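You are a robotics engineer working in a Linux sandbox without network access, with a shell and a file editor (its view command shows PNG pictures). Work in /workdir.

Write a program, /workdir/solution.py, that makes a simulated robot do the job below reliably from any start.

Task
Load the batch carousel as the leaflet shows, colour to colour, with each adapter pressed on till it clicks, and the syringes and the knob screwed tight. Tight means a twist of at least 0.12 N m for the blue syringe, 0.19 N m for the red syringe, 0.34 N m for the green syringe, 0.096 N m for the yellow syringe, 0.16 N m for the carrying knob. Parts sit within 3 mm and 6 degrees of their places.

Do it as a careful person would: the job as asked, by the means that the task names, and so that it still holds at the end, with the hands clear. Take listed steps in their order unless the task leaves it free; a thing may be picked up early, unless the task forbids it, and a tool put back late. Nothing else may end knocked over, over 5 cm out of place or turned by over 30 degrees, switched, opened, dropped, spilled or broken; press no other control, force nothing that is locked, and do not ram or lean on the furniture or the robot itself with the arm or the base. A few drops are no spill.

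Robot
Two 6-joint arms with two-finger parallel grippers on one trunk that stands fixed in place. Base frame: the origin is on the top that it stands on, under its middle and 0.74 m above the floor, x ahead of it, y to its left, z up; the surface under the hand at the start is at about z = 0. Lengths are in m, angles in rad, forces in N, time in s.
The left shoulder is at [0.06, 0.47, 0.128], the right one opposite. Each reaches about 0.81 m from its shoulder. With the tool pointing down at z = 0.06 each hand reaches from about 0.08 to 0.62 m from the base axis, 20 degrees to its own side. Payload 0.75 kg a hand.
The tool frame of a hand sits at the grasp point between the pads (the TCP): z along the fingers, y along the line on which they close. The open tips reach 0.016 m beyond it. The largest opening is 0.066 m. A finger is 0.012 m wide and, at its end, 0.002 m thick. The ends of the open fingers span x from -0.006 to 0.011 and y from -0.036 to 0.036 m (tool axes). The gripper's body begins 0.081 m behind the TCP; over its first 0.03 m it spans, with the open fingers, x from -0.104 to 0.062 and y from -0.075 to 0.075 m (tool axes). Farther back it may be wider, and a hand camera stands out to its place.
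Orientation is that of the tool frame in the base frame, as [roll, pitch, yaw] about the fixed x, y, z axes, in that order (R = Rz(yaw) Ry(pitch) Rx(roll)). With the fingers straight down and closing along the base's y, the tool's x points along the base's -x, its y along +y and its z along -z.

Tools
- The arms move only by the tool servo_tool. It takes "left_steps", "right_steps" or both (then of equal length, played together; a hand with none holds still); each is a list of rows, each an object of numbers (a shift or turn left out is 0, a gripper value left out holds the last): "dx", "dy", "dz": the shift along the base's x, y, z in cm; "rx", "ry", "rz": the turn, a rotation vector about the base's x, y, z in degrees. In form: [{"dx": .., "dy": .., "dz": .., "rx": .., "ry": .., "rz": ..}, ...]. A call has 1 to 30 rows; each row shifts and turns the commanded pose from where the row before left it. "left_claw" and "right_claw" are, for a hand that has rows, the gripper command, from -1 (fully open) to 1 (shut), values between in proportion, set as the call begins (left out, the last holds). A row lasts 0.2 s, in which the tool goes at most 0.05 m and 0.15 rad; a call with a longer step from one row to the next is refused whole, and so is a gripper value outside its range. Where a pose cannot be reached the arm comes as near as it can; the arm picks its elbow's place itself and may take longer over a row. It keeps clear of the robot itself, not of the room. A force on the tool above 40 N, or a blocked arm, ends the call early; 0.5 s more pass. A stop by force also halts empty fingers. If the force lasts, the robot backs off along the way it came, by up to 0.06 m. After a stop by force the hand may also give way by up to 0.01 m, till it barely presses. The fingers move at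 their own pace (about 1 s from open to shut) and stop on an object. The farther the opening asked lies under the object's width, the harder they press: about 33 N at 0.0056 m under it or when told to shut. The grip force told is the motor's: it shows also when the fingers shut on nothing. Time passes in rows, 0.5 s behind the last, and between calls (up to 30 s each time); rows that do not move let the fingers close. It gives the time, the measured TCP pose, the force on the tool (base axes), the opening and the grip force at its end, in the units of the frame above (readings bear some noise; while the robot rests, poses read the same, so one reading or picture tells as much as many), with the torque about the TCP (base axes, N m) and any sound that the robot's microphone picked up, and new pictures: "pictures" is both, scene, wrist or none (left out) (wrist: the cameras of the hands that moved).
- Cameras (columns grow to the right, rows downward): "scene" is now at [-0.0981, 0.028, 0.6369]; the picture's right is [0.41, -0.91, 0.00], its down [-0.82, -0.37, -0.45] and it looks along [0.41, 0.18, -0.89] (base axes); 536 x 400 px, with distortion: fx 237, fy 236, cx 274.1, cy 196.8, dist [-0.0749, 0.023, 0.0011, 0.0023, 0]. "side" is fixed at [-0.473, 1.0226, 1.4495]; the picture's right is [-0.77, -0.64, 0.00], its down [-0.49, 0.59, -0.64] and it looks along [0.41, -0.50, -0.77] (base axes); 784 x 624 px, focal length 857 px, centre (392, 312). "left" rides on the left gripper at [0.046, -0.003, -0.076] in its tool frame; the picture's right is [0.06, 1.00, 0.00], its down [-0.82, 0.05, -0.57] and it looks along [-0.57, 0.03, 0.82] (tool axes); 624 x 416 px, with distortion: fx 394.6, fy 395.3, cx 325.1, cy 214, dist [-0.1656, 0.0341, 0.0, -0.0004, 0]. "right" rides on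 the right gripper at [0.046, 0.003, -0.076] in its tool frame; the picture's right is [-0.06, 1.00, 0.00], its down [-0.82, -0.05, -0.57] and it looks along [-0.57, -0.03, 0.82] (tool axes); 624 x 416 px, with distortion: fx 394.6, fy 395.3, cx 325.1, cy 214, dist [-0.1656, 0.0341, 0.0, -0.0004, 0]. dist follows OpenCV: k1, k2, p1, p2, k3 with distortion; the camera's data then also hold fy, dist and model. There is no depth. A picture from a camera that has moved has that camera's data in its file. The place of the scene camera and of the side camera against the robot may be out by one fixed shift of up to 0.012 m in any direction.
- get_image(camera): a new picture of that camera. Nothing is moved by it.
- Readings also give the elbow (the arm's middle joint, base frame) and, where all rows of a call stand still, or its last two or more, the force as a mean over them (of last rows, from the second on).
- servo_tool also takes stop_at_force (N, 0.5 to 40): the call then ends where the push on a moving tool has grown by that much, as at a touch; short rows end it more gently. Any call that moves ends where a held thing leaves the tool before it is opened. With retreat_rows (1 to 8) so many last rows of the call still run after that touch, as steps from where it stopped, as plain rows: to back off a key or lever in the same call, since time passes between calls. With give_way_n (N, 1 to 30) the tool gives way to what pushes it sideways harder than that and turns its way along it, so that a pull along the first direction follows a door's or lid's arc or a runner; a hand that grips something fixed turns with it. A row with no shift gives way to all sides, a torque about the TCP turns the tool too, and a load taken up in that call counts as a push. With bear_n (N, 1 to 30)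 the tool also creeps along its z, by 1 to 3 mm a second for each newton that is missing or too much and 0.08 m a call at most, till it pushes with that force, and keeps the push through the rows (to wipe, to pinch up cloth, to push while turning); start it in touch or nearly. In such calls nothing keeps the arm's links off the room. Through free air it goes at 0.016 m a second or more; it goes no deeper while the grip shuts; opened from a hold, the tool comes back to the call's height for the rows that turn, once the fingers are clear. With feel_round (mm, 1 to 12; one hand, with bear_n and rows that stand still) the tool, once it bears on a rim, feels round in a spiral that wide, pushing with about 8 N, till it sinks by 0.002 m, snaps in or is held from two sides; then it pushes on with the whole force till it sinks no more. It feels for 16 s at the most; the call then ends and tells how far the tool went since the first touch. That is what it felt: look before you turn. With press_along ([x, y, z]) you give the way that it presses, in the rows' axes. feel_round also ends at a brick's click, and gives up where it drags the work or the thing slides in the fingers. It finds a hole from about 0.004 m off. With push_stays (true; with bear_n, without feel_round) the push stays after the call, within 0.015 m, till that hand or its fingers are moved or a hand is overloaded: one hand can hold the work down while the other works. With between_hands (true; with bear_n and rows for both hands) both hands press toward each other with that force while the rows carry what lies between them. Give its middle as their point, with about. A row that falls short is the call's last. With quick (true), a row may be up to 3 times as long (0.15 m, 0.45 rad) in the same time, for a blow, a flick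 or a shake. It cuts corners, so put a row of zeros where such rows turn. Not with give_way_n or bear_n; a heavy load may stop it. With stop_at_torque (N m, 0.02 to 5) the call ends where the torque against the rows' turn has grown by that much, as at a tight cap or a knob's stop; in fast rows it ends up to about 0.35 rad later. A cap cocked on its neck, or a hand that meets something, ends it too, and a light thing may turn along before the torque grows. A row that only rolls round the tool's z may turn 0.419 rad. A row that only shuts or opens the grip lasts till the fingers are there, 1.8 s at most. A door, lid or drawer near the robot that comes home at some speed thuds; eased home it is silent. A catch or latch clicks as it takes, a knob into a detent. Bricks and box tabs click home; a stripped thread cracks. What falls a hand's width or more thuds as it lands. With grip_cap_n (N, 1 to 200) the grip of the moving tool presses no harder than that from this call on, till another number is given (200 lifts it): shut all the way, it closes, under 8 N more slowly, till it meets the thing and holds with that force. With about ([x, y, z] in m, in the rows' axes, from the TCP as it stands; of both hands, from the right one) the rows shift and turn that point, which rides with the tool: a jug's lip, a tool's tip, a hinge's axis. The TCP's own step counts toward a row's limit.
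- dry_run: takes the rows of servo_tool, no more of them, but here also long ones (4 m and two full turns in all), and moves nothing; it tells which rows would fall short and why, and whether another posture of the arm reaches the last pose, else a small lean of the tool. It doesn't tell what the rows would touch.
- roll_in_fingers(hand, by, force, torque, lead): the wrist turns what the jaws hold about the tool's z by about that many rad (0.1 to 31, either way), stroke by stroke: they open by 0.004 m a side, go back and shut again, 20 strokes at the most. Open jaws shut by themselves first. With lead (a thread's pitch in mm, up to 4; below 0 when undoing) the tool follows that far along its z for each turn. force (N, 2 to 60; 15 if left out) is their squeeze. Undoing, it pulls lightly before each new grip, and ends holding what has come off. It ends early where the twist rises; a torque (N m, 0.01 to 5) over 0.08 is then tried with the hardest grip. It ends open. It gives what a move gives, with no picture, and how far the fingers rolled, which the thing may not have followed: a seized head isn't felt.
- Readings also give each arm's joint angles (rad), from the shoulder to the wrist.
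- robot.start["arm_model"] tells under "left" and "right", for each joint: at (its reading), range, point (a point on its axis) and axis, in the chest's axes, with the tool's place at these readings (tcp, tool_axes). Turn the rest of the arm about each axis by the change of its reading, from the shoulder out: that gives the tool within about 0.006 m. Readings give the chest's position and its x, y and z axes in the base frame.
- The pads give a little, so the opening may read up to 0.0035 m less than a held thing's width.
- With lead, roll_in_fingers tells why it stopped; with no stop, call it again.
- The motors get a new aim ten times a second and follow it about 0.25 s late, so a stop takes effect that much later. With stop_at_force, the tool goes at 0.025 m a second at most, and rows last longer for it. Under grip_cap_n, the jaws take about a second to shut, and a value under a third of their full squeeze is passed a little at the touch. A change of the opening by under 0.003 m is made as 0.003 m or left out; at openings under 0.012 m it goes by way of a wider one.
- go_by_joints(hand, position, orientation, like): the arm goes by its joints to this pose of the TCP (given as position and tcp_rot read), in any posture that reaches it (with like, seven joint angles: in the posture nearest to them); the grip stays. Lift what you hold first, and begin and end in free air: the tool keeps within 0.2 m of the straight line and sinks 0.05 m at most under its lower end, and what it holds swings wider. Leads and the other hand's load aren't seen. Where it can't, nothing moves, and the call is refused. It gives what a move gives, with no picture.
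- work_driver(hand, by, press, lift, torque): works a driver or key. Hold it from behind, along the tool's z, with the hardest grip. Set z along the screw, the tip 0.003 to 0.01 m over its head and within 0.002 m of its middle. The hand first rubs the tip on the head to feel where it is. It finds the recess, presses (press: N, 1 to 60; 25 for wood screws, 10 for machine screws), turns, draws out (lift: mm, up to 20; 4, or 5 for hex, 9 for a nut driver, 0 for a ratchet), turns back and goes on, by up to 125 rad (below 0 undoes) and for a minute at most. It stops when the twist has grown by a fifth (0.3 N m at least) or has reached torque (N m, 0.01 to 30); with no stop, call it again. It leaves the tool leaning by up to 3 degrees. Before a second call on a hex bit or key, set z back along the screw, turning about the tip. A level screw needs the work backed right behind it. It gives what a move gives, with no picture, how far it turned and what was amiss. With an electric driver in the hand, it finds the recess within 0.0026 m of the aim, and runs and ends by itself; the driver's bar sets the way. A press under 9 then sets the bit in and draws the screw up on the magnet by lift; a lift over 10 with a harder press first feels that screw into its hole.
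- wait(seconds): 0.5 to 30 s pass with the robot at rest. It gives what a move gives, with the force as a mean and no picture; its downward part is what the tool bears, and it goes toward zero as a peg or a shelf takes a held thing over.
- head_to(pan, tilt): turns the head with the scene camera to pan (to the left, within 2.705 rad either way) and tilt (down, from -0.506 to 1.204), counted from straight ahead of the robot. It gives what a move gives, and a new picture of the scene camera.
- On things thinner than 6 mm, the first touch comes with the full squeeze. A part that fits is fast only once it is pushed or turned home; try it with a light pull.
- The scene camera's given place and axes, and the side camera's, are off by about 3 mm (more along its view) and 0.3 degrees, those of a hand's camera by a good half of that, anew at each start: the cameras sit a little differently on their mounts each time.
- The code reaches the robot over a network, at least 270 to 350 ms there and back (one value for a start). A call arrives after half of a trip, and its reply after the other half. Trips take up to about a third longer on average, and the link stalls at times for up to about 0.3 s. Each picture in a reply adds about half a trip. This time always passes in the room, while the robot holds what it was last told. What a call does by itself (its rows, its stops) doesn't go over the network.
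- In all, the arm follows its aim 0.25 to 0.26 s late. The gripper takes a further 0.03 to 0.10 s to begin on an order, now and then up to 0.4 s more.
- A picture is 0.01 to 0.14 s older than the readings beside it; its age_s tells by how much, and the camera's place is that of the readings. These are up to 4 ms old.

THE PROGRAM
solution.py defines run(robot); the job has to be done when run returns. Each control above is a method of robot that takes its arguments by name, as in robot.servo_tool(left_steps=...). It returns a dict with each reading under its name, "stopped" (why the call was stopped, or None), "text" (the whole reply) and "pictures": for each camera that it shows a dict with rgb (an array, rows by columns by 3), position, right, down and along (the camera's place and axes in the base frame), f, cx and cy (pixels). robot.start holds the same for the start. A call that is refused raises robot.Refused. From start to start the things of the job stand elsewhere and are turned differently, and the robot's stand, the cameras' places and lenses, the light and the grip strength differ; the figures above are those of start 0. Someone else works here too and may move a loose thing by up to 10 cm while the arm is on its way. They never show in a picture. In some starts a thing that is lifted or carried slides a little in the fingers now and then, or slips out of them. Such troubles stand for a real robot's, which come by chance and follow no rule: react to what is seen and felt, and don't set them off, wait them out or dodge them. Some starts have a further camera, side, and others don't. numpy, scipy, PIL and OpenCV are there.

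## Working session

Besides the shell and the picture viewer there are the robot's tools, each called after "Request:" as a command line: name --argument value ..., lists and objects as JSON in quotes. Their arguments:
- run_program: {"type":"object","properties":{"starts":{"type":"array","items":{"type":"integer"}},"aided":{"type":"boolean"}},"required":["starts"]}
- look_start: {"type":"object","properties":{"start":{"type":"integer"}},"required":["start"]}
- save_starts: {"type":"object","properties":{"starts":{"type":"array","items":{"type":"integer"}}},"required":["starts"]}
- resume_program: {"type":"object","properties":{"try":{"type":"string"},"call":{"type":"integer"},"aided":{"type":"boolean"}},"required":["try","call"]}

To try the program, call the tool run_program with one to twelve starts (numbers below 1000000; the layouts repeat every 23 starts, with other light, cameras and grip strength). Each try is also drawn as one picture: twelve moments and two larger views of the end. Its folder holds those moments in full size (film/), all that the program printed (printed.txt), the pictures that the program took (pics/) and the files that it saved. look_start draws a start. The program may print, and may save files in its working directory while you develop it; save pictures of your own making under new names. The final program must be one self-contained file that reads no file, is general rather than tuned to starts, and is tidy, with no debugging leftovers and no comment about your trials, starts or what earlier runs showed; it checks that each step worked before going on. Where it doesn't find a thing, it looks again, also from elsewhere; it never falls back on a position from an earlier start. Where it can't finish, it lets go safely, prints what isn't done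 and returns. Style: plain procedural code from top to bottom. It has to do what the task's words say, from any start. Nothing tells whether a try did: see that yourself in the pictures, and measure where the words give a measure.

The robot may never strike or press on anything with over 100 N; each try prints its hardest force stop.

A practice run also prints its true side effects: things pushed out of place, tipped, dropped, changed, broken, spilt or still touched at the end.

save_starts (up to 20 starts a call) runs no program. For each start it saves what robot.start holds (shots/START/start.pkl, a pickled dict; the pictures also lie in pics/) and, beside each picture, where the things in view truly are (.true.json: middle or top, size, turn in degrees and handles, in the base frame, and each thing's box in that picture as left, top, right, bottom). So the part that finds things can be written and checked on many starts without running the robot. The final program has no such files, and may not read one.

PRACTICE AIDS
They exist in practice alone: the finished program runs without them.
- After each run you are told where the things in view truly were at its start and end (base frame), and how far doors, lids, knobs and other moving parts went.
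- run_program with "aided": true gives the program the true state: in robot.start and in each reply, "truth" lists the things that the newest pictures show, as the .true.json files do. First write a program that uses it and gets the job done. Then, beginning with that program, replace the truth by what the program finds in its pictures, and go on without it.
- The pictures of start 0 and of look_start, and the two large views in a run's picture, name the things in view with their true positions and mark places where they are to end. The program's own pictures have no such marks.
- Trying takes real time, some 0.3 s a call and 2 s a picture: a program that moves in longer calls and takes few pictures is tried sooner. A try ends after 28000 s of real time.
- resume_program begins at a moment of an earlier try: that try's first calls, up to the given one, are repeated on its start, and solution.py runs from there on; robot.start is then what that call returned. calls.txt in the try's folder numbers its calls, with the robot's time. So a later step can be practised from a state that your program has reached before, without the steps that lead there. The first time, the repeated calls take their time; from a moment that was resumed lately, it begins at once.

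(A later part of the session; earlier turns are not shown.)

```bash
cd /workdir; sed -n 1041,1540p solution.py
```

```text
    travel(hand, joints_for(hand, T))


# ---------------------------------------------------------------- calibration

def over_table(hand, turn, reach, pitch=0, look=0):
    """Joint angles that hold a hand high over the table: its arm is turned, and it looks aside, by so many degrees."""
    R = pointing(np.radians(turn + look), np.radians(pitch))
    return joints_for(hand, frame(R, SHOULDER[hand] + reach * level(np.radians(turn)) + UP * 0.125))


def aside(hand):
    return over_table(hand, 0 if hand == "left" else 35, 0.24)


def step_aside(hand):
    if np.abs(joints(hand) - aside(hand)).max() > 0.1:
        travel(hand, aside(hand))


def carousel_poses(hand, centre):
    """Tool poses that show the carousel from many sides; the right hand has to look from afar."""
    yaw = heading(centre - SHOULDER[hand])
    if hand == "left":
        return [looking_at(centre, pointing(yaw + np.radians(turn), np.radians(pitch)), distance)
                for turn, pitch, distance in ((0, 0, 0.28), (0, -22, 0.24), (90, -25, 0.25), (90, 20, 0.25),
                                              (0, 20, 0.25), (-90, 20, 0.25), (-90, -25, 0.25))]
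    poses = []
    for turn, pitch, spin in ((0, 23, 0), (-15, 26, 60), (0, 36, 0), (12, 26, -60)):
        R = pointing(yaw + np.radians(turn), np.radians(pitch)) @ rot(SIGHT * np.radians(spin))
        choices = [looking_at(centre, R, distance) for distance in np.arange(0.3, 0.6, 0.02)]
        poses += [T for T in choices if in_range(joints_for(hand, T))][:1]
    return poses


def fit_errors(hand, sightings):
    """Fits an arm's errors to sightings of the carousel and gives the scatter that is left.

    The left arm defines the room, so it also places the carousel."""
    if hand == "left":
        spread = np.r_[0, 0.008, 0.008, [0.05] * 3, 0, 0, 0.003, [0.002] * 3, [0.003] * 3, 0.02, 0.02, 0, 0, 0, 0.05]
    else:
        spread = np.r_[0.02, 0.006, 0.006, [0.05] * 3, 0.008, 0.008, 0.003, [0.002] * 3, [0.003] * 3, [0] * 6]
    noise = np.array([0.0004] * 3 + [0.002] * 3) * (1 if hand == "left" else 2)

    def misses(x):
        carousel = inv(state["carousel"] @ small((x * spread)[15:]))
        return np.array([six(carousel @ camera_pose(hand, view, (x * spread)[:15]) @ T) / noise for view, T in sightings])

    x = least_squares(lambda x: np.r_[misses(x).ravel(), x], np.zeros(21), loss="soft_l1", f_scale=2).x
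    scatter = np.sqrt((misses(x) ** 2).mean())
    state["errors"][hand] = (x * spread)[:15]
    state["carousel"] = state["carousel"] @ small((x * spread)[15:])
    return scatter


def calibrate(hand):
    """Finds where a hand and its camera really are against their readings; tells whether that worked."""
    state["errors"][hand], sightings = np.zeros(15), []
    for T in carousel_poses(hand, state["carousel"][:3, 3] + UP * 0.024):
        follow(hand, joint_line(joints(hand), joints_for(hand, T)))
        view = snap(hand)
        seen, quality = carousel_in_view(view, inv(view["pose"]) @ state["carousel"])
        if quality > 0.65:
            sightings.append(({"joints": view["joints"], "mount": view["mount"]}, seen))
    follow(hand, joint_line(joints(hand), aside(hand)))
    return len(sightings) >= (5 if hand == "left" else 3) and fit_errors(hand, sightings) < 2.5


def carousel_from_head():
    """Rough poses of the carousel, as the head's camera shows it when it is turned several ways."""
    filled = [part["colour"] for part in state["parts"] if part["seated"]]
    for pan, tilt in ((0.4, 1.1), (0.1, 1.0), (0.8, 1.0), (0.4, 0.8)):
        pose = find_carousel(make_view(ask("head_to", pan=pan, tilt=tilt)["pictures"]["scene"]), filled)
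        if pose is not None:
            yield pose


# ---------------------------------------------------------------- looking for parts

SURVEY = {"left": [(0, 0.2, 20, -90), (-40, 0.2, 20, -90), (-70, 0.32, 20, -90), (-50, 0.38, 0, -90), (-40, 0.38, 10, 0),
                   (-25, 0.28, 15, 0), (-10, 0.36, 20, 0), (-10, 0.32, 0, 45), (-60, 0.26, 0, 45), (-120, 0.2, 20, 90),
                   (-50, 0.2, 20, 90), (-40, 0.32, 0, 90), (-20, 0.2, 10, 90)],
          "right": [(24, 0.28, 20, 0), (36, 0.42, 0, 0), (44, 0.44, 10, 0), (44, 0.44, 0, 45), (44, 0.32, 10, 45),
                    (60, 0.26, 0, 45)]}


def new_part(kind, colour=None):
    return {"name": f"{colour} {kind}" if colour else kind, "kind": kind, "colour": colour, "pose": None, "merit": 0,
            "last seen": None, "hand": None, "foot": np.zeros(3), "seated": False, "fast": False, "done": False,
            "failures": 0, "tried": []}


def scan(view, wanted, fallen):
    """Looks for loose parts in a picture and keeps the best sighting of each; `fallen` allows any rest."""
    wanted = [part for part in wanted if part["merit"] < 0.7]
    for colour in dict.fromkeys(part["colour"] for part in wanted):
        parts = {part["kind"]: part for part in wanted if part["colour"] == colour}
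        c, others = COLOURS.get(colour, BLACK), known_bodies(*wanted)
        rests = [(kind, *rest) for kind in parts for rest in RESTS[kind][:None if fallen or kind == "syringe" else 1]]
        pixels = blobs(view, c)
        for pixel in pixels[cast_rays(rays(view, pixels), placed(inv(view["pose"]), others))[1] != c]:
            spot = on_level(view, pixel, 0.015)
            distance = length(spot - view["pose"][:3, 3])
            if distance > 0.56 or spot[1] < -0.33:
                continue
            on_plate = length(spot - state["carousel"][:3, 3]) < PLATE_RADIUS
            quality, kind, pose = explain(view, pixel, colour, [
                (kind, lean, height + PLATE_TOP * on_plate) for kind, lean, height in rests], others)
            if quality > 0.62 and quality - 0.5 * distance > parts[kind]["merit"]:
                parts[kind].update(pose=pose, merit=quality - 0.5 * distance)


def scan_sockets(view):
    """Adds the rack's sockets that a picture shows."""
    for pixel in blobs(view, BLACK):
        spot = on_level(view, pixel, MIDDLE["socket"])
        if length(spot - view["pose"][:3, 3]) < 0.5 and all(length(spot - s["pose"][:3, 3]) > 0.038 for s in state["sockets"]):
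            quality, _, pose = explain(view, pixel, None, [("socket", *RESTS["socket"][0])], [])
            if quality > 0.68:
                state["sockets"].append(dict(new_part("socket"), pose=pose))


def survey():
    """Looks the table over with both hands: for the parts, and for what stands in the way."""
    points, borders = [], []
    for hand, stops in SURVEY.items():
        earlier = []
        for stop in stops:
            follow(hand, joint_line(joints(hand), over_table(hand, *stop)))
            view = snap(hand)
            scan_sockets(view)
            scan(view, state["parts"], False)
            borders.append(table_edge(view))
            earlier.append(features(view))
            points += [triangulate(before, earlier[-1]) for before in earlier[:-1]]
        follow(hand, joint_line(joints(hand), aside(hand)))
    edge = max(borders, key=lambda border: border[0])[1]
    state["upright"] = np.vstack([leaflets(np.vstack(points)), cabinet_beyond(edge)])


def look_at(point, count, hands):
    """Pictures of a place from up to so many sides, one after the other, each by the hand that suits."""
    room, shape, used = surroundings(), hand_shape(OPENING), []
    for _ in range(count):
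        options = []
        for hand, turn, pitch, distance in product(hands, angles(45), np.radians([-20, 0, 20, 35]), (0.24, 0.3, 0.38)):
            T = looking_at(point, pointing(heading(point - SHOULDER[hand]) + turn, pitch), distance)
            sight = T[:3, :3] @ SIGHT
            if not load_of(hand) and all(length(sight - before) > 0.3 for before in used):
                options.append((3 * (distance - 0.24) + 1 + sight[2], hand, T))
        choice = cheapest(options, lambda hand, T: hardship(hand, [T], shape, room, 0.02, 0.03, NOWHERE), 1.6)
        if choice is None:
            return
        hand, T = choice
        used.append(T[:3, :3] @ SIGHT)
        step_aside(other(hand))
        travel_to(hand, T)
        set_fingers(hand, OPENING)
        yield snap(hand)


def look_around(point):
    """Pictures of a place, and then of its surroundings, into which a part may have rolled."""
    yield from look_at(point, 3, SHOULDER)
    for angle in angles(90):
        yield from look_at(point + 0.08 * level(angle), 1, SHOULDER)


def look_everywhere():
    for hand, stops in SURVEY.items():
        step_aside(other(hand))
        for stop in stops:
            travel(hand, over_table(hand, *stop))
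            yield snap(hand)


def lose(part):
    """Forgets where a part is, but for the place where it was last seen."""
    part.update({"last seen": middle_of(part["kind"], pose_of(part)) * [1, 1, 0], "pose": None, "merit": 0,
                 "hand": None, "seated": False})


def search(part):
    """Looks for a part around where it was last seen, then all over the table."""
    near = look_around(part["last seen"]) if part["last seen"] is not None else []
    for views in (near, look_everywhere()):
        for view in views:
            scan(view, [part], True)
            if part["merit"] > 0.6 or (part["pose"] is None and sits_right(view, part)):
                break
        if part["pose"] is not None:
            return
    part["failures"] += 2
    raise Trouble(f"the {part['name']} is nowhere to be seen")


def still_there(view, part, reach=18):
    """Fits a loose part anew to a near picture; tells whether it was found about where it was believed to be."""
    kind, colour, others, fits = part["kind"], part["colour"], known_bodies(part), []
    middle = frame(None, middle_of(kind, part["pose"]))
    for yaw in (0, -0.12, 0.12) if kind in SIDE_GRIPS else (0,):
        turned = spun(middle, yaw) @ inv(middle) @ part["pose"]
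        for pose in (turned, shifted_onto(view, bodies_of(kind, colour), turned, middle[:3, 3], reach)[0]):
            pose = fit_resting(view, kind, colour, pose, others, 0.003)[0]
            fits.append(fit_resting(view, kind, colour, pose, others, 0.001))
    pose, quality, count = max(fits, key=evidence)
    found = quality > (0.5 if count > 30 else 0.85) and count > 18
    if found:
        part["pose"] = way_up(view, pose) if kind == "cup" and abs(pose[2, 2]) > 0.99 else pose
    return found


# ---------------------------------------------------------------- picking up and setting down

# Where parts are gripped: the place along the axis and the thickness there. The best side grip comes first.
FLANGE = 0.019
TOP_GRIP = {"knob": (0.056, 0.03), "cup": (0.016, 0.042), "vial": (0.03, 0.03), "adapter": (0.008, 0.0285),
            "syringe": (0.076, FLANGE), "stack": (0.076, FLANGE)}
BARREL_GRIPS = [(along, 0.017) for along in (0.028, 0.04, 0.02, 0.058)]
SIDE_GRIPS = {"knob": [(0.009, 0.0206), (0.033, 0.018), (0.057, 0.03)], "syringe": BARREL_GRIPS, "stack": BARREL_GRIPS}
STAND_OFF, WIDE = 0.065, 0.042
STEEPEST = np.radians(52)
SWINGS = np.radians([0] + [side * angle for angle in (3, 6, 10, 15, 21, 28, 36, 45, 55, 65, 75, 90) for side in (-1, 1)])


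def grip_at(along, tilt, spin, depth=0.01):
    """A tool pose in a part's frame that closes across the axis, `depth` beyond the TCP; tilt 0 is from the top."""
    R = pointing(spin, tilt)
    return frame(R, UP * along - depth * R[:, 2])


def slant(T):
    """The angle between a tool's fingers and the way down."""
    return np.pi - lean_of(T)


def closes_on(hand, thickness):
    """Shuts the fingers; tells whether they hold something of that thickness."""
    set_fingers(hand, 0)
    return -0.005 < width(hand) - thickness < 0.002


def turn_wrist(angle, pace=0.14, **options):
    """Rolls the left hand to an angle of its last joint, so many rad a row; tells whether a stop on torque ended it."""
    start = aimed("left")
    path = np.linspace(start, np.r_[start[:5], angle], int(abs(angle - start[5]) / pace) + 2)
    return play("left", path[1:], **options)


def flange_width(turn):
    """The opening that is read on a syringe's flange, turned so far from its flats."""
    across, along = np.abs(np.cos(turn)), np.abs(np.sin(turn))
    return np.maximum(0.019 * across + 0.02 * along, 0.0095 * across + 0.03 * along) - 0.003


def closes_on_flats():
    """Shuts the left fingers on a syringe's flange, turning by feel till they lie on its flats."""
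    felt, wrists = [], np.arange(JOINT_LOW[5], JOINT_HIGH[5], 0.03)
    while not closes_on("left", FLANGE - 0.002) and width("left") > 0.012 and len(felt) < 6:
        felt.append((aimed("left")[5], width("left")))
        misfit = sum((flange_width(wrists - tried) - read) ** 2 for tried, read in felt)
        set_fingers("left", WIDE)
        turn_wrist(wrists[np.argmin(misfit + 1e-7 * np.abs(wrists - felt[-1][0]))])
    return 0.012 < width("left") < FLANGE


def take(hand, part, pose):
    part.update(hand=hand, grip=inv(pose) @ tool(hand), width=width(hand), seated=False)


def grasp(hand, part, pose, thickness):
    """Shuts the fingers on a part that is at a pose, and notes how they hold it."""
    if not (closes_on_flats() if thickness == FLANGE else closes_on(hand, thickness)):
        raise Trouble(f"the {hand} hand did not get hold of the {part['name']}")
    if thickness == FLANGE:
        pose = spun(pose, heading(pose[:3, :3].T @ tool(hand)[:3, 1]))
    take(hand, part, pose)


def let_go(hand, back=STAND_OFF):
    """Opens the fingers a little and draws them back."""
    set_fingers(hand, min(width(hand) + 0.014, OPENING))
    go_straight(hand, backed(tool(hand), back))


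def grip_options(kind, pose):
    """The ways to take a loose part, as (cost, hand, grip, thickness, opening).

    Slender parts are best taken from the side by the right hand, to be passed on, and with their top in sight of its
    camera; all else from the top by the left. With other grips the part has to be set down and taken anew."""
    slender, options = kind in SIDE_GRIPS, []
    for tilt, spin in product(angles(15), angles(15)):
        lean = slant(pose @ frame(pointing(spin, tilt)))
        if slender and tilt == 0 and lean < 0.3:
            options.append((0, "left", grip_at(TOP_GRIP[kind][0], 0, spin), TOP_GRIP[kind][1], WIDE))
        if lean > STEEPEST or (slender and abs(np.sin(tilt)) < 0.7):
            continue
        if slender:
            cost = 0.6 * lean + abs(abs(tilt) - np.pi / 2) + 0.8 * (tilt < 0)
        else:
            cost = 0.6 * lean + abs(tilt) + 1.5 * (abs(tilt) > np.pi / 2 + STEEPEST)
        for (rank, (along, thickness)), depth, spare, hand in product(
                enumerate(SIDE_GRIPS.get(kind, [TOP_GRIP[kind]])), (0.01, 0.013), (0.014, 0.007), SHOULDER):
            top_is_free = along < 0.05 and not -1.2 < tilt < 1.4
            will_do = (hand == "right" and top_is_free) if slender else hand == "left"
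            extra = 0.15 * rank + 80 * (depth - 0.01) + 30 * (0.014 - spare) + 1.2 * (not will_do)
            options.append((cost + extra, hand, grip_at(along, tilt, spin, depth), thickness, thickness + spare))
    return options


def pick_poses(T):
    """The tool poses on the way to a grip and up from it."""
    return [backed(T, STAND_OFF), backed(T, 0.03), backed(T, 0.012), T, raised(T, 0.03), raised(T, STAND_OFF)]


def standing_off(hand, T):
    return off_by(hand, backed(T, STAND_OFF)) < 0.035


def plan_pick(part, reluctance, failed):
    """The hand, the grip, the part's thickness there and the opening with which a loose part is best taken.

    Grips that a hand is not already standing off cost `reluctance` more, and so do those like the failed ones."""
    pose, room = part["pose"], surroundings(part)
    floor = max(apply(pose, skin_of(part["kind"]))[:, 2].min(), 0)

    def surcharge(hand, grip, thickness, opening):
        shape = all_round(hand_shape(opening)) if thickness == FLANGE else hand_shape(opening)
        alike = sum(length(six(inv(T) @ pose @ grip)[3:]) < 1 for T in failed)
        return hardship(hand, pick_poses(pose @ grip), shape, room, floor, 0.008, NOWHERE) + 0.6 * alike

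    options = [(cost + reluctance * (not standing_off(hand, pose @ grip)), hand, grip, *rest)
               for cost, hand, grip, *rest in grip_options(part["kind"], pose)]
    for plan in islice(by_cost(options, surcharge, 6.5 + reluctance + 0.6 * len(failed)), 120):
        if reaches(plan[0], pick_poses(pose @ plan[1])):
            return plan
    raise Trouble(f"no way to grip the {part['name']}")


def reach_in(hand, T):
    """Brings open fingers around a part. Where they come to rest short they go on, or they would ride over it."""
    go_straight(hand, T, speed=0.05, within=0.0015)
    for _ in range(2):
        short = (inv(tool(hand)) @ T)[2, 3]
        if short < 0.0012:
            break
        go_straight(hand, backed(tool(hand), -short), speed=0.03)


def pick_up(part):
    """Finds a loose part, looks at it from near, takes it and lifts it."""
    failed = part["tried"]
    for reluctance in (0.3, 0.6, 1.0, 1.5, 2.0):
        if part["pose"] is None:
            search(part)
        hand, grip, thickness, opening = plan_pick(part, reluctance, failed)
        part["tried"] = failed + [part["pose"] @ grip]
        step_aside(other(hand))
        travel_to(hand, backed(part["pose"] @ grip, STAND_OFF))
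        set_fingers(hand, OPENING)
        view = snap(hand)
        if not still_there(view, part):
            lose(part)
            scan(view, [part], True)
            continue
        chosen, grip, thickness, opening = plan_pick(part, reluctance, failed)
        T = part["pose"] @ grip
        if chosen == hand and standing_off(hand, T):
            break
    else:
        raise Trouble(f"the {part['name']} could not be approached")
    set_fingers(hand, opening)
    go_straight(hand, backed(T, 0.05))
    go_straight(hand, backed(T, 0.022), within=0.0015)
    if not still_there(snap(hand), part, 9):
        lose(part)
        raise Trouble(f"the {part['name']} has moved")
    reach_in(hand, part["pose"] @ grip)
    grasp(hand, part, part["pose"], thickness)
    go_straight(hand, raised(tool(hand), STAND_OFF))
    part["tried"] = []


def swung_poses(view, bodies, pose, pivot):
    """The poses, swung about the closing line and shifted, in which a held part best matches a picture."""
    camera, tries = inv(view["pose"]), []
    point = apply(camera, pivot[:3, 3])
    for angle in SWINGS:
        swung = pivot @ frame(rot_y(angle)) @ inv(pivot) @ pose
        turn, contrast = best_turn(view, placed(camera @ swung, bodies), len(bodies), 15)
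        tries.append((contrast, moved(swung, view["pose"][:3, :3] @ (apply(turn, point) - point))))
    return [swung for _, swung in sorted(tries, key=lambda t: -t[0])[:4]]


def slid_fit(view, bodies, believed, pivot, others):
    """The best fit of a held part that has swung or slid between the fingers."""
    fits = [fit_pose(view, bodies, start, pivot, [0.004, 0.002, 0.004, 0.008, 0.05, 0.008], others, FAR[1:])
            for start in [believed] + swung_poses(view, bodies, believed, pivot)]
    if max(fits, key=evidence)[1] < 0.5:
        fits += [fit_pose(view, bodies, believed @ frame(None, UP * along), pivot, [0.004] * 3 + [0.06] * 3, others, FAR)
                 for along in np.arange(-0.015, 0.016, 0.005)]
    return max(fits, key=evidence)


def look_at_load(part):
    """Measures how a part really sits in the fingers; gives the picture."""
    hand, bodies, believed = part["hand"], bodies_of(part["kind"], part["colour"]), pose_of(part)
    view = snap(hand)
    pivot, others = tool(hand) @ frame(None, UP * 0.008), known_bodies(part)
    kept = fit_pose(view, bodies, believed, pivot, [0.002] * 3 + [0.008, 0.008, 0.004], others, NEAR)
    slid = slid_fit(view, bodies, believed, pivot, others) if kept[1] < 0.75 else kept
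    has_slid = evidence(slid) > evidence(kept) + 5 + 0.04 * kept[2] and slid[1] * slid[2] > 1.15 * kept[1] * kept[2]
    pose, quality, count = slid if has_slid else kept
    if quality > 0.45 and count > 30:
        take(hand, part, pose)
    return view


def plan_set_down(part):
    """The pose in which a held part is best put on the table: at a new place that the next hand reaches well."""
    hand, kind, room = part["hand"], part["kind"], surroundings()
    for lean, height in RESTS[kind]:
        rest = resting_pose(kind, UP * height, 0, np.radians(lean))
        rest = min((spun(rest, spin) for spin in angles(5)), key=lambda pose: slant(pose @ part["grip"]))
        if slant(rest @ part["grip"]) < STEEPEST + 0.1:
            break
    taker = "right" if kind in SIDE_GRIPS else "left"
    rest = moved(rest, -(rest @ part["grip"])[:3, 3] * [1, 1, 0])
    options = []
    for spot in np.mgrid[0.1:0.37:0.03, -0.1:0.4:0.03, 0:1].reshape(3, -1).T:
        cost = 12 * max(length((spot - SHOULDER[taker])[:2]) - 0.48, 0) + length(spot - tool(hand)[:3, 3])
        if room.query(spot + UP * 0.015)[0] > 0.035 and length((spot - middle_of(kind, part["pose"]))[:2]) > 0.06:
            options += [(cost, frame(rot_z(yaw), spot) @ rest) for yaw in angles(30)]
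    shape = hand_shape(width(hand) + 0.014, part)

    def surcharge(pose):
        T = pose @ part["grip"]
        return hardship(hand, [T, raised(T, 0.04), backed(T, STAND_OFF)], shape, room, -0.02, 0.03, NOWHERE)

    plan = cheapest(options, surcharge, 5)
    if plan is None:
        raise Trouble(f"no room to put the {part['name']} down")
    return plan[0]


def set_down(part):
    hand, pose = part["hand"], plan_set_down(part)
    step_aside(other(hand))
    travel_to(hand, raised(pose @ part["grip"], 0.04))
    go_straight(hand, raised(pose @ part["grip"], 0.008), within=0.0015)
    go_straight(hand, raised(pose @ part["grip"], -0.001), speed=0.03)
    part.update(hand=None, pose=pose)
    let_go(hand)


# ---------------------------------------------------------------- both hands on one part

def plan_meeting(part, grips, opening):
    """A pose in the air for a held part, and one of the grips, with which the other hand reaches it well; or None."""
    holder, taker, room = part["hand"], other(part["hand"]), surroundings()
    random, options = np.random.default_rng(part["failures"]), []
    for _ in range(4000):
        yaw, lean, spin = random.uniform([0.6, 0.2, -np.pi], [2.6, 1.2, np.pi])
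        pose = frame(rot_z(yaw) @ rot_y(lean) @ rot_z(spin), random.uniform([0.2, -0.12, 0.13], [0.36, 0.08, 0.24]))
        grip = grips[random.integers(len(grips))]
        q = {holder: joints_for(holder, pose @ part["grip"]), taker: joints_for(taker, pose @ grip)}
        if in_range(q["left"]) and in_range(q["right"]):
            options.append((strain([q["left"]]) + strain([q["right"]]) + 0.08 * (q["left"][5] + np.pi), pose, grip))
    shapes = {holder: hand_shape(width(holder), part), taker: hand_shape(opening)}
    shapes["left"] = all_round(shapes["left"])

    def surcharge(pose, grip):
        held, T = pose @ part["grip"], pose @ grip
        holding = arm_spheres(holder, joints_for(holder, held), hand_shape(width(holder) + 0.014))
        gap = clearance(taker, [joints_for(taker, T)], hand_shape(opening), room, 0, holding)[0]
        return (hardship(holder, [held, backed(held, STAND_OFF)], shapes[holder], room, 0.03, 0.035, NOWHERE)
                + hardship(taker, [T, backed(T, 0.03), backed(T, STAND_OFF)], shapes[taker], room, 0.03, 0.035, NOWHERE)
                + 3 * max(1 - gap / 0.006, 0))

    return cheapest(options, surcharge, 2.6)


def hold_out(part, grips, opening):
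    """Holds a part out in the air, with the other hand standing off one of the grips; gives that grip, or None."""
    holder, taker, plan = part["hand"], other(part["hand"]), plan_meeting(part, grips, opening)
    if plan is None:
        return None
    pose, grip = plan
    step_aside(taker)
    set_fingers(taker, OPENING)
    travel_to(holder, pose @ part["grip"])
    go_straight(holder, pose @ part["grip"])
    look_at_load(part)
    travel_to(taker, backed(pose_of(part) @ grip, STAND_OFF))
    return grip


def meet(part, grips, opening):
    """Brings the other hand's open fingers around a held part; gives the part's pose as that hand sees it, or None."""
```

```bash
cd /workdir; sed -n 1541,2055p solution.py
```

```text
    holder, taker, grip = part["hand"], other(part["hand"]), hold_out(part, grips, opening)
    if grip is None:
        return None
    pose = pose_of(part)
    for back in (0.03, 0):
        pose, quality, count = fit_pose(snap(taker), bodies_of(part["kind"], part["colour"]), pose, pose @ grip,
                                        [0.005] * 3 + [0.02] * 3, [], FAR)
        if quality < 0.35 or count < 30:
            raise Trouble(f"the {taker} hand does not see the {part['name']} in the {holder} hand")
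        if not back:
            set_fingers(taker, opening)
        go_straight(taker, backed(pose @ grip, back), speed=0.06, within=0.001 if not back else 0.002)
    return pose


def hand_over(part):
    """Passes a slender part to the other hand: the left takes it from the top, the right from the side."""
    giver, taker, kind = part["hand"], other(part["hand"]), part["kind"]
    along, thickness = TOP_GRIP[kind] if taker == "left" else SIDE_GRIPS[kind][0]
    tilt = 0 if taker == "left" else np.pi / 2
    spins = [-np.pi / 2, np.pi / 2] if thickness == FLANGE else angles(15)
    pose = meet(part, [grip_at(along, tilt, spin) for spin in spins], WIDE)
    if pose is None:
        return False
    grasp(taker, part, pose, thickness)
    let_go(giver)
    step_aside(giver)
    return True


def measure_foot(stack):
    """A vial may hang askew in its adapter: the right camera tells where its foot is while the left wrist rolls."""
    foot, bodies = UP * (SEAT["vial"] - SEAT["stack"]), bodies_of("stack", stack["colour"])
    lookouts = [backed(looking_at(foot + UP * 0.015, pointing(spin, 1.25), 0.2), -STAND_OFF) for spin in angles(15)]
    if hold_out(stack, lookouts, OPENING) is None:
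        raise Trouble(f"no room to look at the {stack['colour']} vial")
    start, equations = aimed("left")[5], list(np.eye(3, 4) / 30)
    for turn in np.linspace(0, -np.sign(start) * np.pi, 4):
        turn_wrist(start + turn)
        view, pose = snap("right"), pose_of(stack)
        seen, quality, count = fit_pose(view, bodies[2:], pose, pose, [0.003] * 3 + [0.08, 0.08, 0],
                                        placed(pose, bodies[:2]), FAR)
        across = unit(np.cross(pose[:3, 2], pose[:3, 3] - view["pose"][:3, 3]))
        if quality > 0.55 and count > 30:
            equations.append([*(across @ pose[:3, :2]), 1, across @ (apply(seen, foot) - apply(pose, foot))])
    equations = np.array(equations)
    stack["foot"] = foot + np.linalg.lstsq(equations[:, :3], equations[:, 3], rcond=None)[0] * [1, 1, 0]


# ---------------------------------------------------------------- putting parts in place

HOST = {"vial": "cup", "adapter": "vial", "syringe": "adapter", "stack": "cup"}
WRIST_END = 2.9

# A part that stays this high over its seat stands on the rim. For the others, the click or a lift tells.
RIM = {"knob": 0.0115, "cup": 0.006, "vial": 0.017, "stack": 0.017}

# Where a part's foot is aimed till it enters, in mm along the tool's x and y.
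AIMS = [(0, 0), (1.5, 0), (-1.5, 0), (0.7, 1.3), (-0.7, -1.3), (-0.7, 1.3), (0.7, -1.3), (2.8, 0), (-2.8, 0)]


def same_colour(part, *kinds):
    return [mate for mate in state["parts"] if mate["colour"] == part["colour"] and mate["kind"] in kinds]


def bodies_at(part, pose):
    return placed(pose, bodies_of(part["kind"], part["colour"]))


def height_over_seat(part):
    return (inv(seat_of(part)) @ pose_of(part))[2, 3]


def seating_pose(part, wrist):
    """The tool pose that has a held part in place, with the last joint at about that angle."""
    T = seat_of(part) @ part["grip"]
    for _ in range(3):
        turn = rot_z(wrap(joints_for("left", T)[5] - wrist))
        T = seat_of(part) @ frame(turn) @ inv(seat_of(part)) @ T
    return T


def held_straight(part):
    """Whether a part lies along the tool's z, so that rolling the wrist turns it on the spot."""
    pose = inv(part["grip"])
    return slant(pose) < 0.07 and length(apply(pose, [[0, 0, 0], UP * TOP_GRIP[part["kind"]][0]])[:, :2]).max() < 0.004


def plan_seat(part):
    """The angle of the last joint with which the left hand best puts its load in place, or None."""
    kind, room = part["kind"], surroundings()
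    if kind in SIDE_GRIPS and not held_straight(part):
        return None
    if kind in ("knob", "syringe"):
        return -np.pi / 2 if kind == "knob" else -WRIST_END
    if slant(inv(part["grip"])) > np.radians(35):
        return None
    shape = hand_shape(width("left") + 0.014)

    def surcharge(wrist):
        T = seating_pose(part, wrist)
        poses = [T, raised(T, ENTRY[kind] + 0.03), backed(T, STAND_OFF)]
        outward = unit(seat_of(part)[:2, 3] - state["carousel"][:2, 3])
        return hardship("left", poses, shape, room, 0, 0.012, NOWHERE) + 0.1 * (1 - T[:2, 0] @ outward)

    plan = cheapest([(0, wrist) for wrist in np.arange(-2.6, 2.7, 0.2)], surcharge, 1.5 + 0.4 * part["failures"])
    return plan and plan[0]


def change_hands(part):
    """Passes a slender part on where its grip allows that; else sets the part down, to be taken anew."""
    from_top = slant(inv(part["grip"])) < 0.6
    if not (part["kind"] in SIDE_GRIPS and from_top == (part["hand"] == "left") and hand_over(part)):
        set_down(part)


def fetch(part):
    """Gets a part into the left hand so that it can be put in place."""
    for _ in range(7):
        if not part["hand"]:
            pick_up(part)
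        look_at_load(part)
        if part["hand"] == "left" and plan_seat(part) is not None:
            return
        change_hands(part)
    raise Trouble(f"the {part['name']} could not be gripped as needed")


def follow_carousel(view):
    """Fits the carousel anew to a picture; tells whether it was found about where it stood."""
    carousel, spread = state["carousel"], [0.003, 0.003, 0, 0, 0, 0.05]
    bodies = CAROUSEL + [body for part in state["parts"] if part["seated"]
                         for body in bodies_at(part, inv(carousel) @ seat_of(part))]
    held = [body for part in state["parts"] if part["hand"] for body in bodies_at(part, pose_of(part))]
    fits = [fit_pose(view, bodies, carousel, carousel, spread, held, FAR[1:], len(CAROUSEL))]
    if fits[0][1] < 0.62:
        shifted = shifted_onto(view, bodies, carousel, carousel[:3, 3] + UP * 0.024, 60)[0]
        fits.append(fit_pose(view, bodies, shifted, shifted, spread, held, FAR, len(CAROUSEL)))
    pose, quality, count = max(fits, key=lambda fit: fit[1])
    if quality > 0.5 and count > 100:
        state["carousel"] = pose
    return quality > 0.5


def expect_carousel(view):
    """Follows the carousel in a picture; where it is gone, notes that it has to be looked for."""
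    state["carousel lost"] = not follow_carousel(view)
    if state["carousel lost"]:
        raise Trouble("the carousel is not where it stood")


def mouth(view, part):
    """The middle of what takes a part. That has some play in its own place, so it is measured in a picture."""
    seat = seat_of(part)
    for host in same_colour(part, HOST.get(part["kind"])):
        pose, quality, count = fit_pose(view, bodies_of(host["kind"], host["colour"]), seat_of(host), seat,
                                        [0.0005, 0.0005, 0.001, 0, 0, 0], known_bodies(host), NEAR)
        if quality > 0.6 and count > 30:
            return seat[:3, 3] + pose[:3, 3] - seat_of(host)[:3, 3]
    return seat[:3, 3]


def enter(part):
    """Carries a part over its place and lowers it till it is felt to go in."""
    wrist, entry = plan_seat(part), ENTRY[part["kind"]]
    if wrist is None:
        raise Trouble(f"the {part['name']} cannot be put in place as it is held")
    step_aside("right")
    travel_to("left", raised(seating_pose(part, wrist), entry + 0.03))
    for aim in AIMS:
        view = look_at_load(part)
        expect_carousel(view)
        if plan_seat(part) is None:
            raise Trouble(f"the {part['name']} has slid in the fingers")
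        T, foot = seating_pose(part, wrist), apply(inv(part["grip"]), part["foot"])
        over = moved(T, (mouth(view, part) - apply(T, foot) + T[:3, :2] @ aim / 1000) * [1, 1, 0])
        go_straight("left", raised(over, entry + 0.005), within=0.0008, tip=foot)
        go_straight("left", raised(tool("left"), entry - 0.006 - height_over_seat(part)), speed=0.03)
        if height_over_seat(part) < RIM.get(part["kind"], np.inf):
            return
        go_straight("left", raised(tool("left"), 0.03), speed=0.05)
    raise Trouble(f"the {part['name']} stands on the rim")


def sink_to(part, height):
    """Moves a part that has entered its place to be upright at that height over its seat."""
    go_straight("left", raised(seating_pose(part, joints("left")[5]), height), speed=0.03)


def line_up(part):
    """Brings a part that bears on its place upright over it, at the height that it has."""
    for _ in range(3):
        height = height_over_seat(part)
        if off_by("left", raised(seating_pose(part, joints("left")[5]), height)) < 0.0016:
            break
        sink_to(part, height)


def sits_right(view, part):
    """Whether a picture shows a part in its place; where it shows the part askew, that pose is noted."""
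    follow_carousel(view)
    kind, colour, seat, others = part["kind"], part["colour"], seat_of(part), known_bodies(part)
    near = fit_pose(view, bodies_of(kind, colour), seat, seat, [0.002] * 3 + [0.02, 0.02, 0], others, NEAR)
    askew = fit_pose(view, bodies_of(kind, colour), seat, seat, [0.005] * 3 + [0.12, 0.12, 0], others, FAR)
    possible = askew[2] > 30 and askew[0][2, 3] > seat[2, 3] - 0.0045
    pose, quality, count = askew if possible and askew[1] > near[1] + 0.1 else near
    miss = six(inv(seat) @ pose)
    if not (quality > 0.6 if count >= 30 else share_painted(view, kind, colour, pose, others) > 0.8):
        return False
    part["pose"] = pose
    return length(miss[:2]) < 0.0035 and abs(miss[2]) < 0.0045 and lean_of(pose) < 0.075


def confirm(part):
    """Looks at a part's place from several sides; unless it is seen to sit right, it counts as loose."""
    seen = any(sits_right(view, part) for view in look_at(middle_of(part["kind"], seat_of(part)), 3, ["left"]))
    part["seated"] = seen or part["kind"] == "knob"
    if not seen:
        raise Trouble(f"the {part['name']} is not seen in its place")


def leave_in_place(part):
    """Lines a part up in its place, lets go and looks whether it sits right."""
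    look_at_load(part)
    if height_over_seat(part) > 0.0035:
        raise Trouble(f"the {part['name']} did not go home")
    line_up(part)
    part.update(hand=None, seated=True, pose=seat_of(part))
    let_go("left")
    set_fingers("left", OPENING)
    if not sits_right(snap("left"), part):
        confirm(part)


# ---------------------------------------------------------------- screwing

TIGHT = {"blue": 0.12, "red": 0.19, "green": 0.34, "yellow": 0.096, None: 0.16}
WRIST_FRICTION = 0.055


def twist():
    """The torque with which the left wrist's motor screws, as a mean of some readings."""
    torques = [ask("wait", seconds=0.5)["left_ft_torque"] for _ in range(2)]
    return -np.mean(torques, axis=0) @ told_pose("left")[:3, 2]


def knob_grip(knob):
    """The tool pose that is centred on the knob on its stud, with the wrist wound back."""
    T = raised(seat_of(knob), 0.003) @ grip_at(TOP_GRIP["knob"][0], 0, 0)
    return spun(T, -WRIST_END - joints_for("left", T)[5])


def new_stroke_on_knob(knob):
    """Lets go of the knob, winds the wrist back and grips again. Off centre, the hand would drag the carousel."""
    set_fingers("left", WIDE + 0.008)
    turn_wrist(-WRIST_END)
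    expect_carousel(snap("left"))
    go_straight("left", knob_grip(knob), speed=0.05, within=0.0008)
    if not closes_on("left", TOP_GRIP["knob"][1]):
        lose(knob)
        raise Trouble("the knob is not on its stud")
    go_straight("left", raised(tool("left"), -0.0025), speed=0.03)


def new_stroke_on_syringe(stack):
    """While the right hand holds the adapter, the left lets go, winds back by half a turn and grips again."""
    pose = pose_of(stack)
    take("right", stack, pose)
    set_fingers("left", WIDE)
    turn_wrist(joints("left")[5] - np.pi)
    grasp("left", stack, pose, FLANGE)


def screw_tight(part, new_stroke):
    """Screws a part on till it bottoms, and then in small steps till the twist is well over what is asked."""
    for _ in range(10):
        if turn_wrist(WRIST_END, 0.07, stop_at_torque=0.08):
            break
        new_stroke(part)
    else:
        raise Trouble(f"the {part['name']} does not get tight")
    if joints("left")[5] > WRIST_END - 0.8:
        new_stroke(part)
    needed, twists = TIGHT[part["colour"]] + WRIST_FRICTION, [0.0]
    while twists[-1] < 1.2 * needed + 0.065 and len(twists) < 28:
        turn_wrist(aimed("left")[5] + 0.028, 0.015)
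        twists.append(twist())
    if max(twists) < needed + 0.04:
        raise Trouble(f"the {part['name']} slips before it is tight")
    part["fast"] = True


def start_thread(part):
    """Screws a syringe nearly home on its adapter and lifts it; the adapter and the vial have to come along."""
    enter(part)
    sink_to(part, height_over_seat(part) - 0.005)
    line_up(part)
    turn_wrist(WRIST_END, 0.1)
    below = same_colour(part, "vial", "adapter")
    state["parts"] = [kept for kept in state["parts"] if not any(kept is joined for joined in below)]
    part["kind"] = "stack"
    T = seating_pose(part, joints("left")[5])
    go_straight("left", raised(T, 0.004), speed=0.03, within=0.0015)
    go_straight("left", raised(T, ENTRY["stack"] + 0.025), speed=0.04)
    view, bodies = snap("left"), bodies_of("stack", part["colour"])
    along, behind = (fit_pose(view, bodies[1:], pose, pose, [0.001] * 3 + [0.01] * 3,
                              placed(pose_of(part), bodies[:1]) + known_bodies(part), NEAR)[1]
                     for pose in (pose_of(part), seat_of(part)))
    if behind > max(along, 0.62):
        part["kind"] = "syringe"
        state["parts"] += below
        raise Trouble(f"the {part['name']}'s thread did not catch")


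def tighten_in_the_air(stack):
    """A vial would turn in its cup, so the right hand holds the adapter while the left tightens the syringe."""
    skirt, depth = SEAT["adapter"] - SEAT["syringe"] + 0.007, (0.007, 0.008, 0.005, -0.003)[stack["failures"] % 4]
    grips = [grip_at(skirt, np.pi / 2, spin, depth) for spin in angles(15)]
    if meet(stack, grips, 0.05) is None or not closes_on("right", TOP_GRIP["adapter"][1]):
        raise Trouble(f"the right hand did not get hold of the {stack['colour']} adapter")
    screw_tight(stack, new_stroke_on_syringe)
    let_go("right")


# ---------------------------------------------------------------- the job

MOST_FAILURES = 9


def load_knob(knob):
    if knob["seated"]:
        set_fingers("left", OPENING)
        travel_to("left", raised(knob_grip(knob), STAND_OFF))
    else:
        fetch(knob)
        enter(knob)
        sink_to(knob, 0.004)
        knob.update(hand=None, seated=True)
    new_stroke_on_knob(knob)
    screw_tight(knob, new_stroke_on_knob)
    let_go("left")
    confirm(knob)


def load_cup_or_vial(part):
    fetch(part)
    enter(part)
    sink_to(part, -0.002)
    leave_in_place(part)


def load_adapter(adapter):
    fetch(adapter)
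    state["heard"] = ""
    enter(adapter)
    sink_to(adapter, max(height_over_seat(adapter) - 0.009, -0.001))
    for _ in range(5):
        if state["heard"] or adapter["fast"]:
            break
        line_up(adapter)
        go_straight("left", raised(tool("left"), -0.003), speed=0.03)
    if not (state["heard"] or adapter["fast"]):
        raise Trouble(f"the {adapter['name']} did not click")
    adapter["fast"] = True
    leave_in_place(adapter)


def load_syringe(part):
    fetch(part)
    if part["kind"] == "syringe":
        start_thread(part)
    if not part["fast"]:
        tighten_in_the_air(part)
        fetch(part)
    measure_foot(part)
    enter(part)
    sink_to(part, -0.003)
    leave_in_place(part)


STEPS = {"knob": load_knob, "cup": load_cup_or_vial, "vial": load_cup_or_vial, "adapter": load_adapter,
         "syringe": load_syringe}


def get_clear(hand):
    """Brings a hand out of close quarters: an empty one lets go and backs off, a loaded one rises."""
    part = load_of(hand)
    if clearance(hand, [joints(hand)], hand_shape(width(hand), part), surroundings(), 0.01)[0] > 0.02:
        return
    if part:
        go_straight(hand, raised(tool(hand), 0.04), speed=0.05)
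    else:
        let_go(hand, 0.05)


def find_carousel_again():
    for hand in SHOULDER:
        step_aside(hand)
    state["carousel"] = next(carousel_from_head(), state["carousel"])
    state["carousel lost"] = False


def attempt(action, *arguments):
    """Does something that may not work out; tells whether it did."""
    try:
        action(*arguments)
    except Trouble as trouble:
        print(trouble)
        return False
    return True


def recover():
    """After a failed step: notes what has been dropped, and brings both hands into free air."""
    ask("wait", seconds=1.0)
    for part in state["parts"]:
        if part["hand"] and width(part["hand"]) < part["width"] - 0.006:
            lose(part)
    for hand in sorted(SHOULDER, key=lambda hand: load_of(hand) is not None):
        attempt(get_clear, hand)
    if state["carousel lost"]:
        attempt(find_carousel_again)


def last_near_its_seat(part):
    place = part["last seen"] if pose_of(part) is None else middle_of(part["kind"], pose_of(part))
    return place is not None and length((place - seat_of(part)[:3, 3])[:2]) < 0.04


def try_part(step, part):
    """One try at a part. After a failure it may be in place all the same; after several it gets a fresh grip."""
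    if not part["hand"]:
        if (part["fast"] or step in ("cup", "vial")) and last_near_its_seat(part) and attempt(confirm, part):
            return
    elif part["failures"] % 2 == 0 and not (step == "adapter" and part["fast"]):
        if part["failures"] % 4 == 0:
            set_down(part)
        else:
            change_hands(part)
    STEPS[step](part)


def do_step(step):
    """Loads all parts of one step of the leaflet, the far places first; one that fails gets more tries."""
    earlier = list(STEPS)[:list(STEPS).index(step)]
    queue = [part for part in state["parts"] if part["name"].endswith(step) and not part["done"]
             and part["failures"] < MOST_FAILURES and all(mate["done"] for mate in same_colour(part, *earlier))]
    queue.sort(key=lambda part: -length(seat_of(part)[:3, 3] - SHOULDER["left"]))
    while queue:
        part = queue.pop(0)
        part["done"] = attempt(try_part, step, part)
        if part["done"]:
            continue
        recover()
        part["failures"] += 1
        if part["failures"] < MOST_FAILURES:
            urgent = part["hand"] or part["kind"] == "stack" or (pose_of(part) is None and part["failures"] < 3)
            queue.insert(0 if urgent else len(queue), part)
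        elif part["hand"]:
            set_down(part)


def look_over():
    """Checks that the knob and the stacks still sit right; one that does not is no longer done."""
    doubtful = [part for part in state["parts"] if part["done"] and part["kind"] in ("knob", "stack")]
    for view in look_at(state["carousel"][:3, 3] + UP * 0.1, 2, ["left"]):
        doubtful = [part for part in doubtful if not sits_right(view, part)]
    for part in doubtful:
        part["done"] = attempt(confirm, part)


def get_ready():
    """Calibrates both hands on the carousel and finds the parts."""
    for hand in ("right", "left"):
        T = told_pose(hand)
        state["aim"][hand] = frame(swing(T[:3, 2], -UP) @ T[:3, :3], T[:3, 3])
        follow(hand, joint_line(joints(hand), aside(hand)))
    for pose in carousel_from_head():
        state["carousel"] = pose
        if calibrate("left") and calibrate("right"):
            break
    else:
        raise Trouble("the carousel is nowhere to be seen")
    survey()


def load_carousel():
    for _ in range(3):
        for step in STEPS:
            do_step(step)
        look_over()
        if all(part["done"] or part["failures"] >= MOST_FAILURES for part in state["parts"]):
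            break


def put_away(hand):
    """Sets down what a hand still holds, and takes the open hand aside."""
    if load_of(hand):
        set_down(load_of(hand))
    step_aside(hand)
    set_fingers(hand, OPENING)


def run(robot):
    state.update({"robot": robot, "heard": "", "aim": {}, "mounts": {hand: [] for hand in SHOULDER},
                  "errors": {hand: np.zeros(15) for hand in SHOULDER}, "carousel": frame(), "carousel lost": False,
                  "sockets": [], "upright": np.zeros((0, 3)),
                  "parts": [new_part("knob")] + [new_part(kind, colour) for kind in list(STEPS)[1:] for colour in COLOURS]})
    note_readings(robot.start)
    if attempt(get_ready) and not attempt(load_carousel):
        recover()
    for hand in SHOULDER:
        attempt(put_away, hand)
    left_over = [part["name"] for part in state["parts"] if not part["done"]]
    print("Not done: " + ", ".join(left_over) if left_over else "The carousel is loaded.")
```

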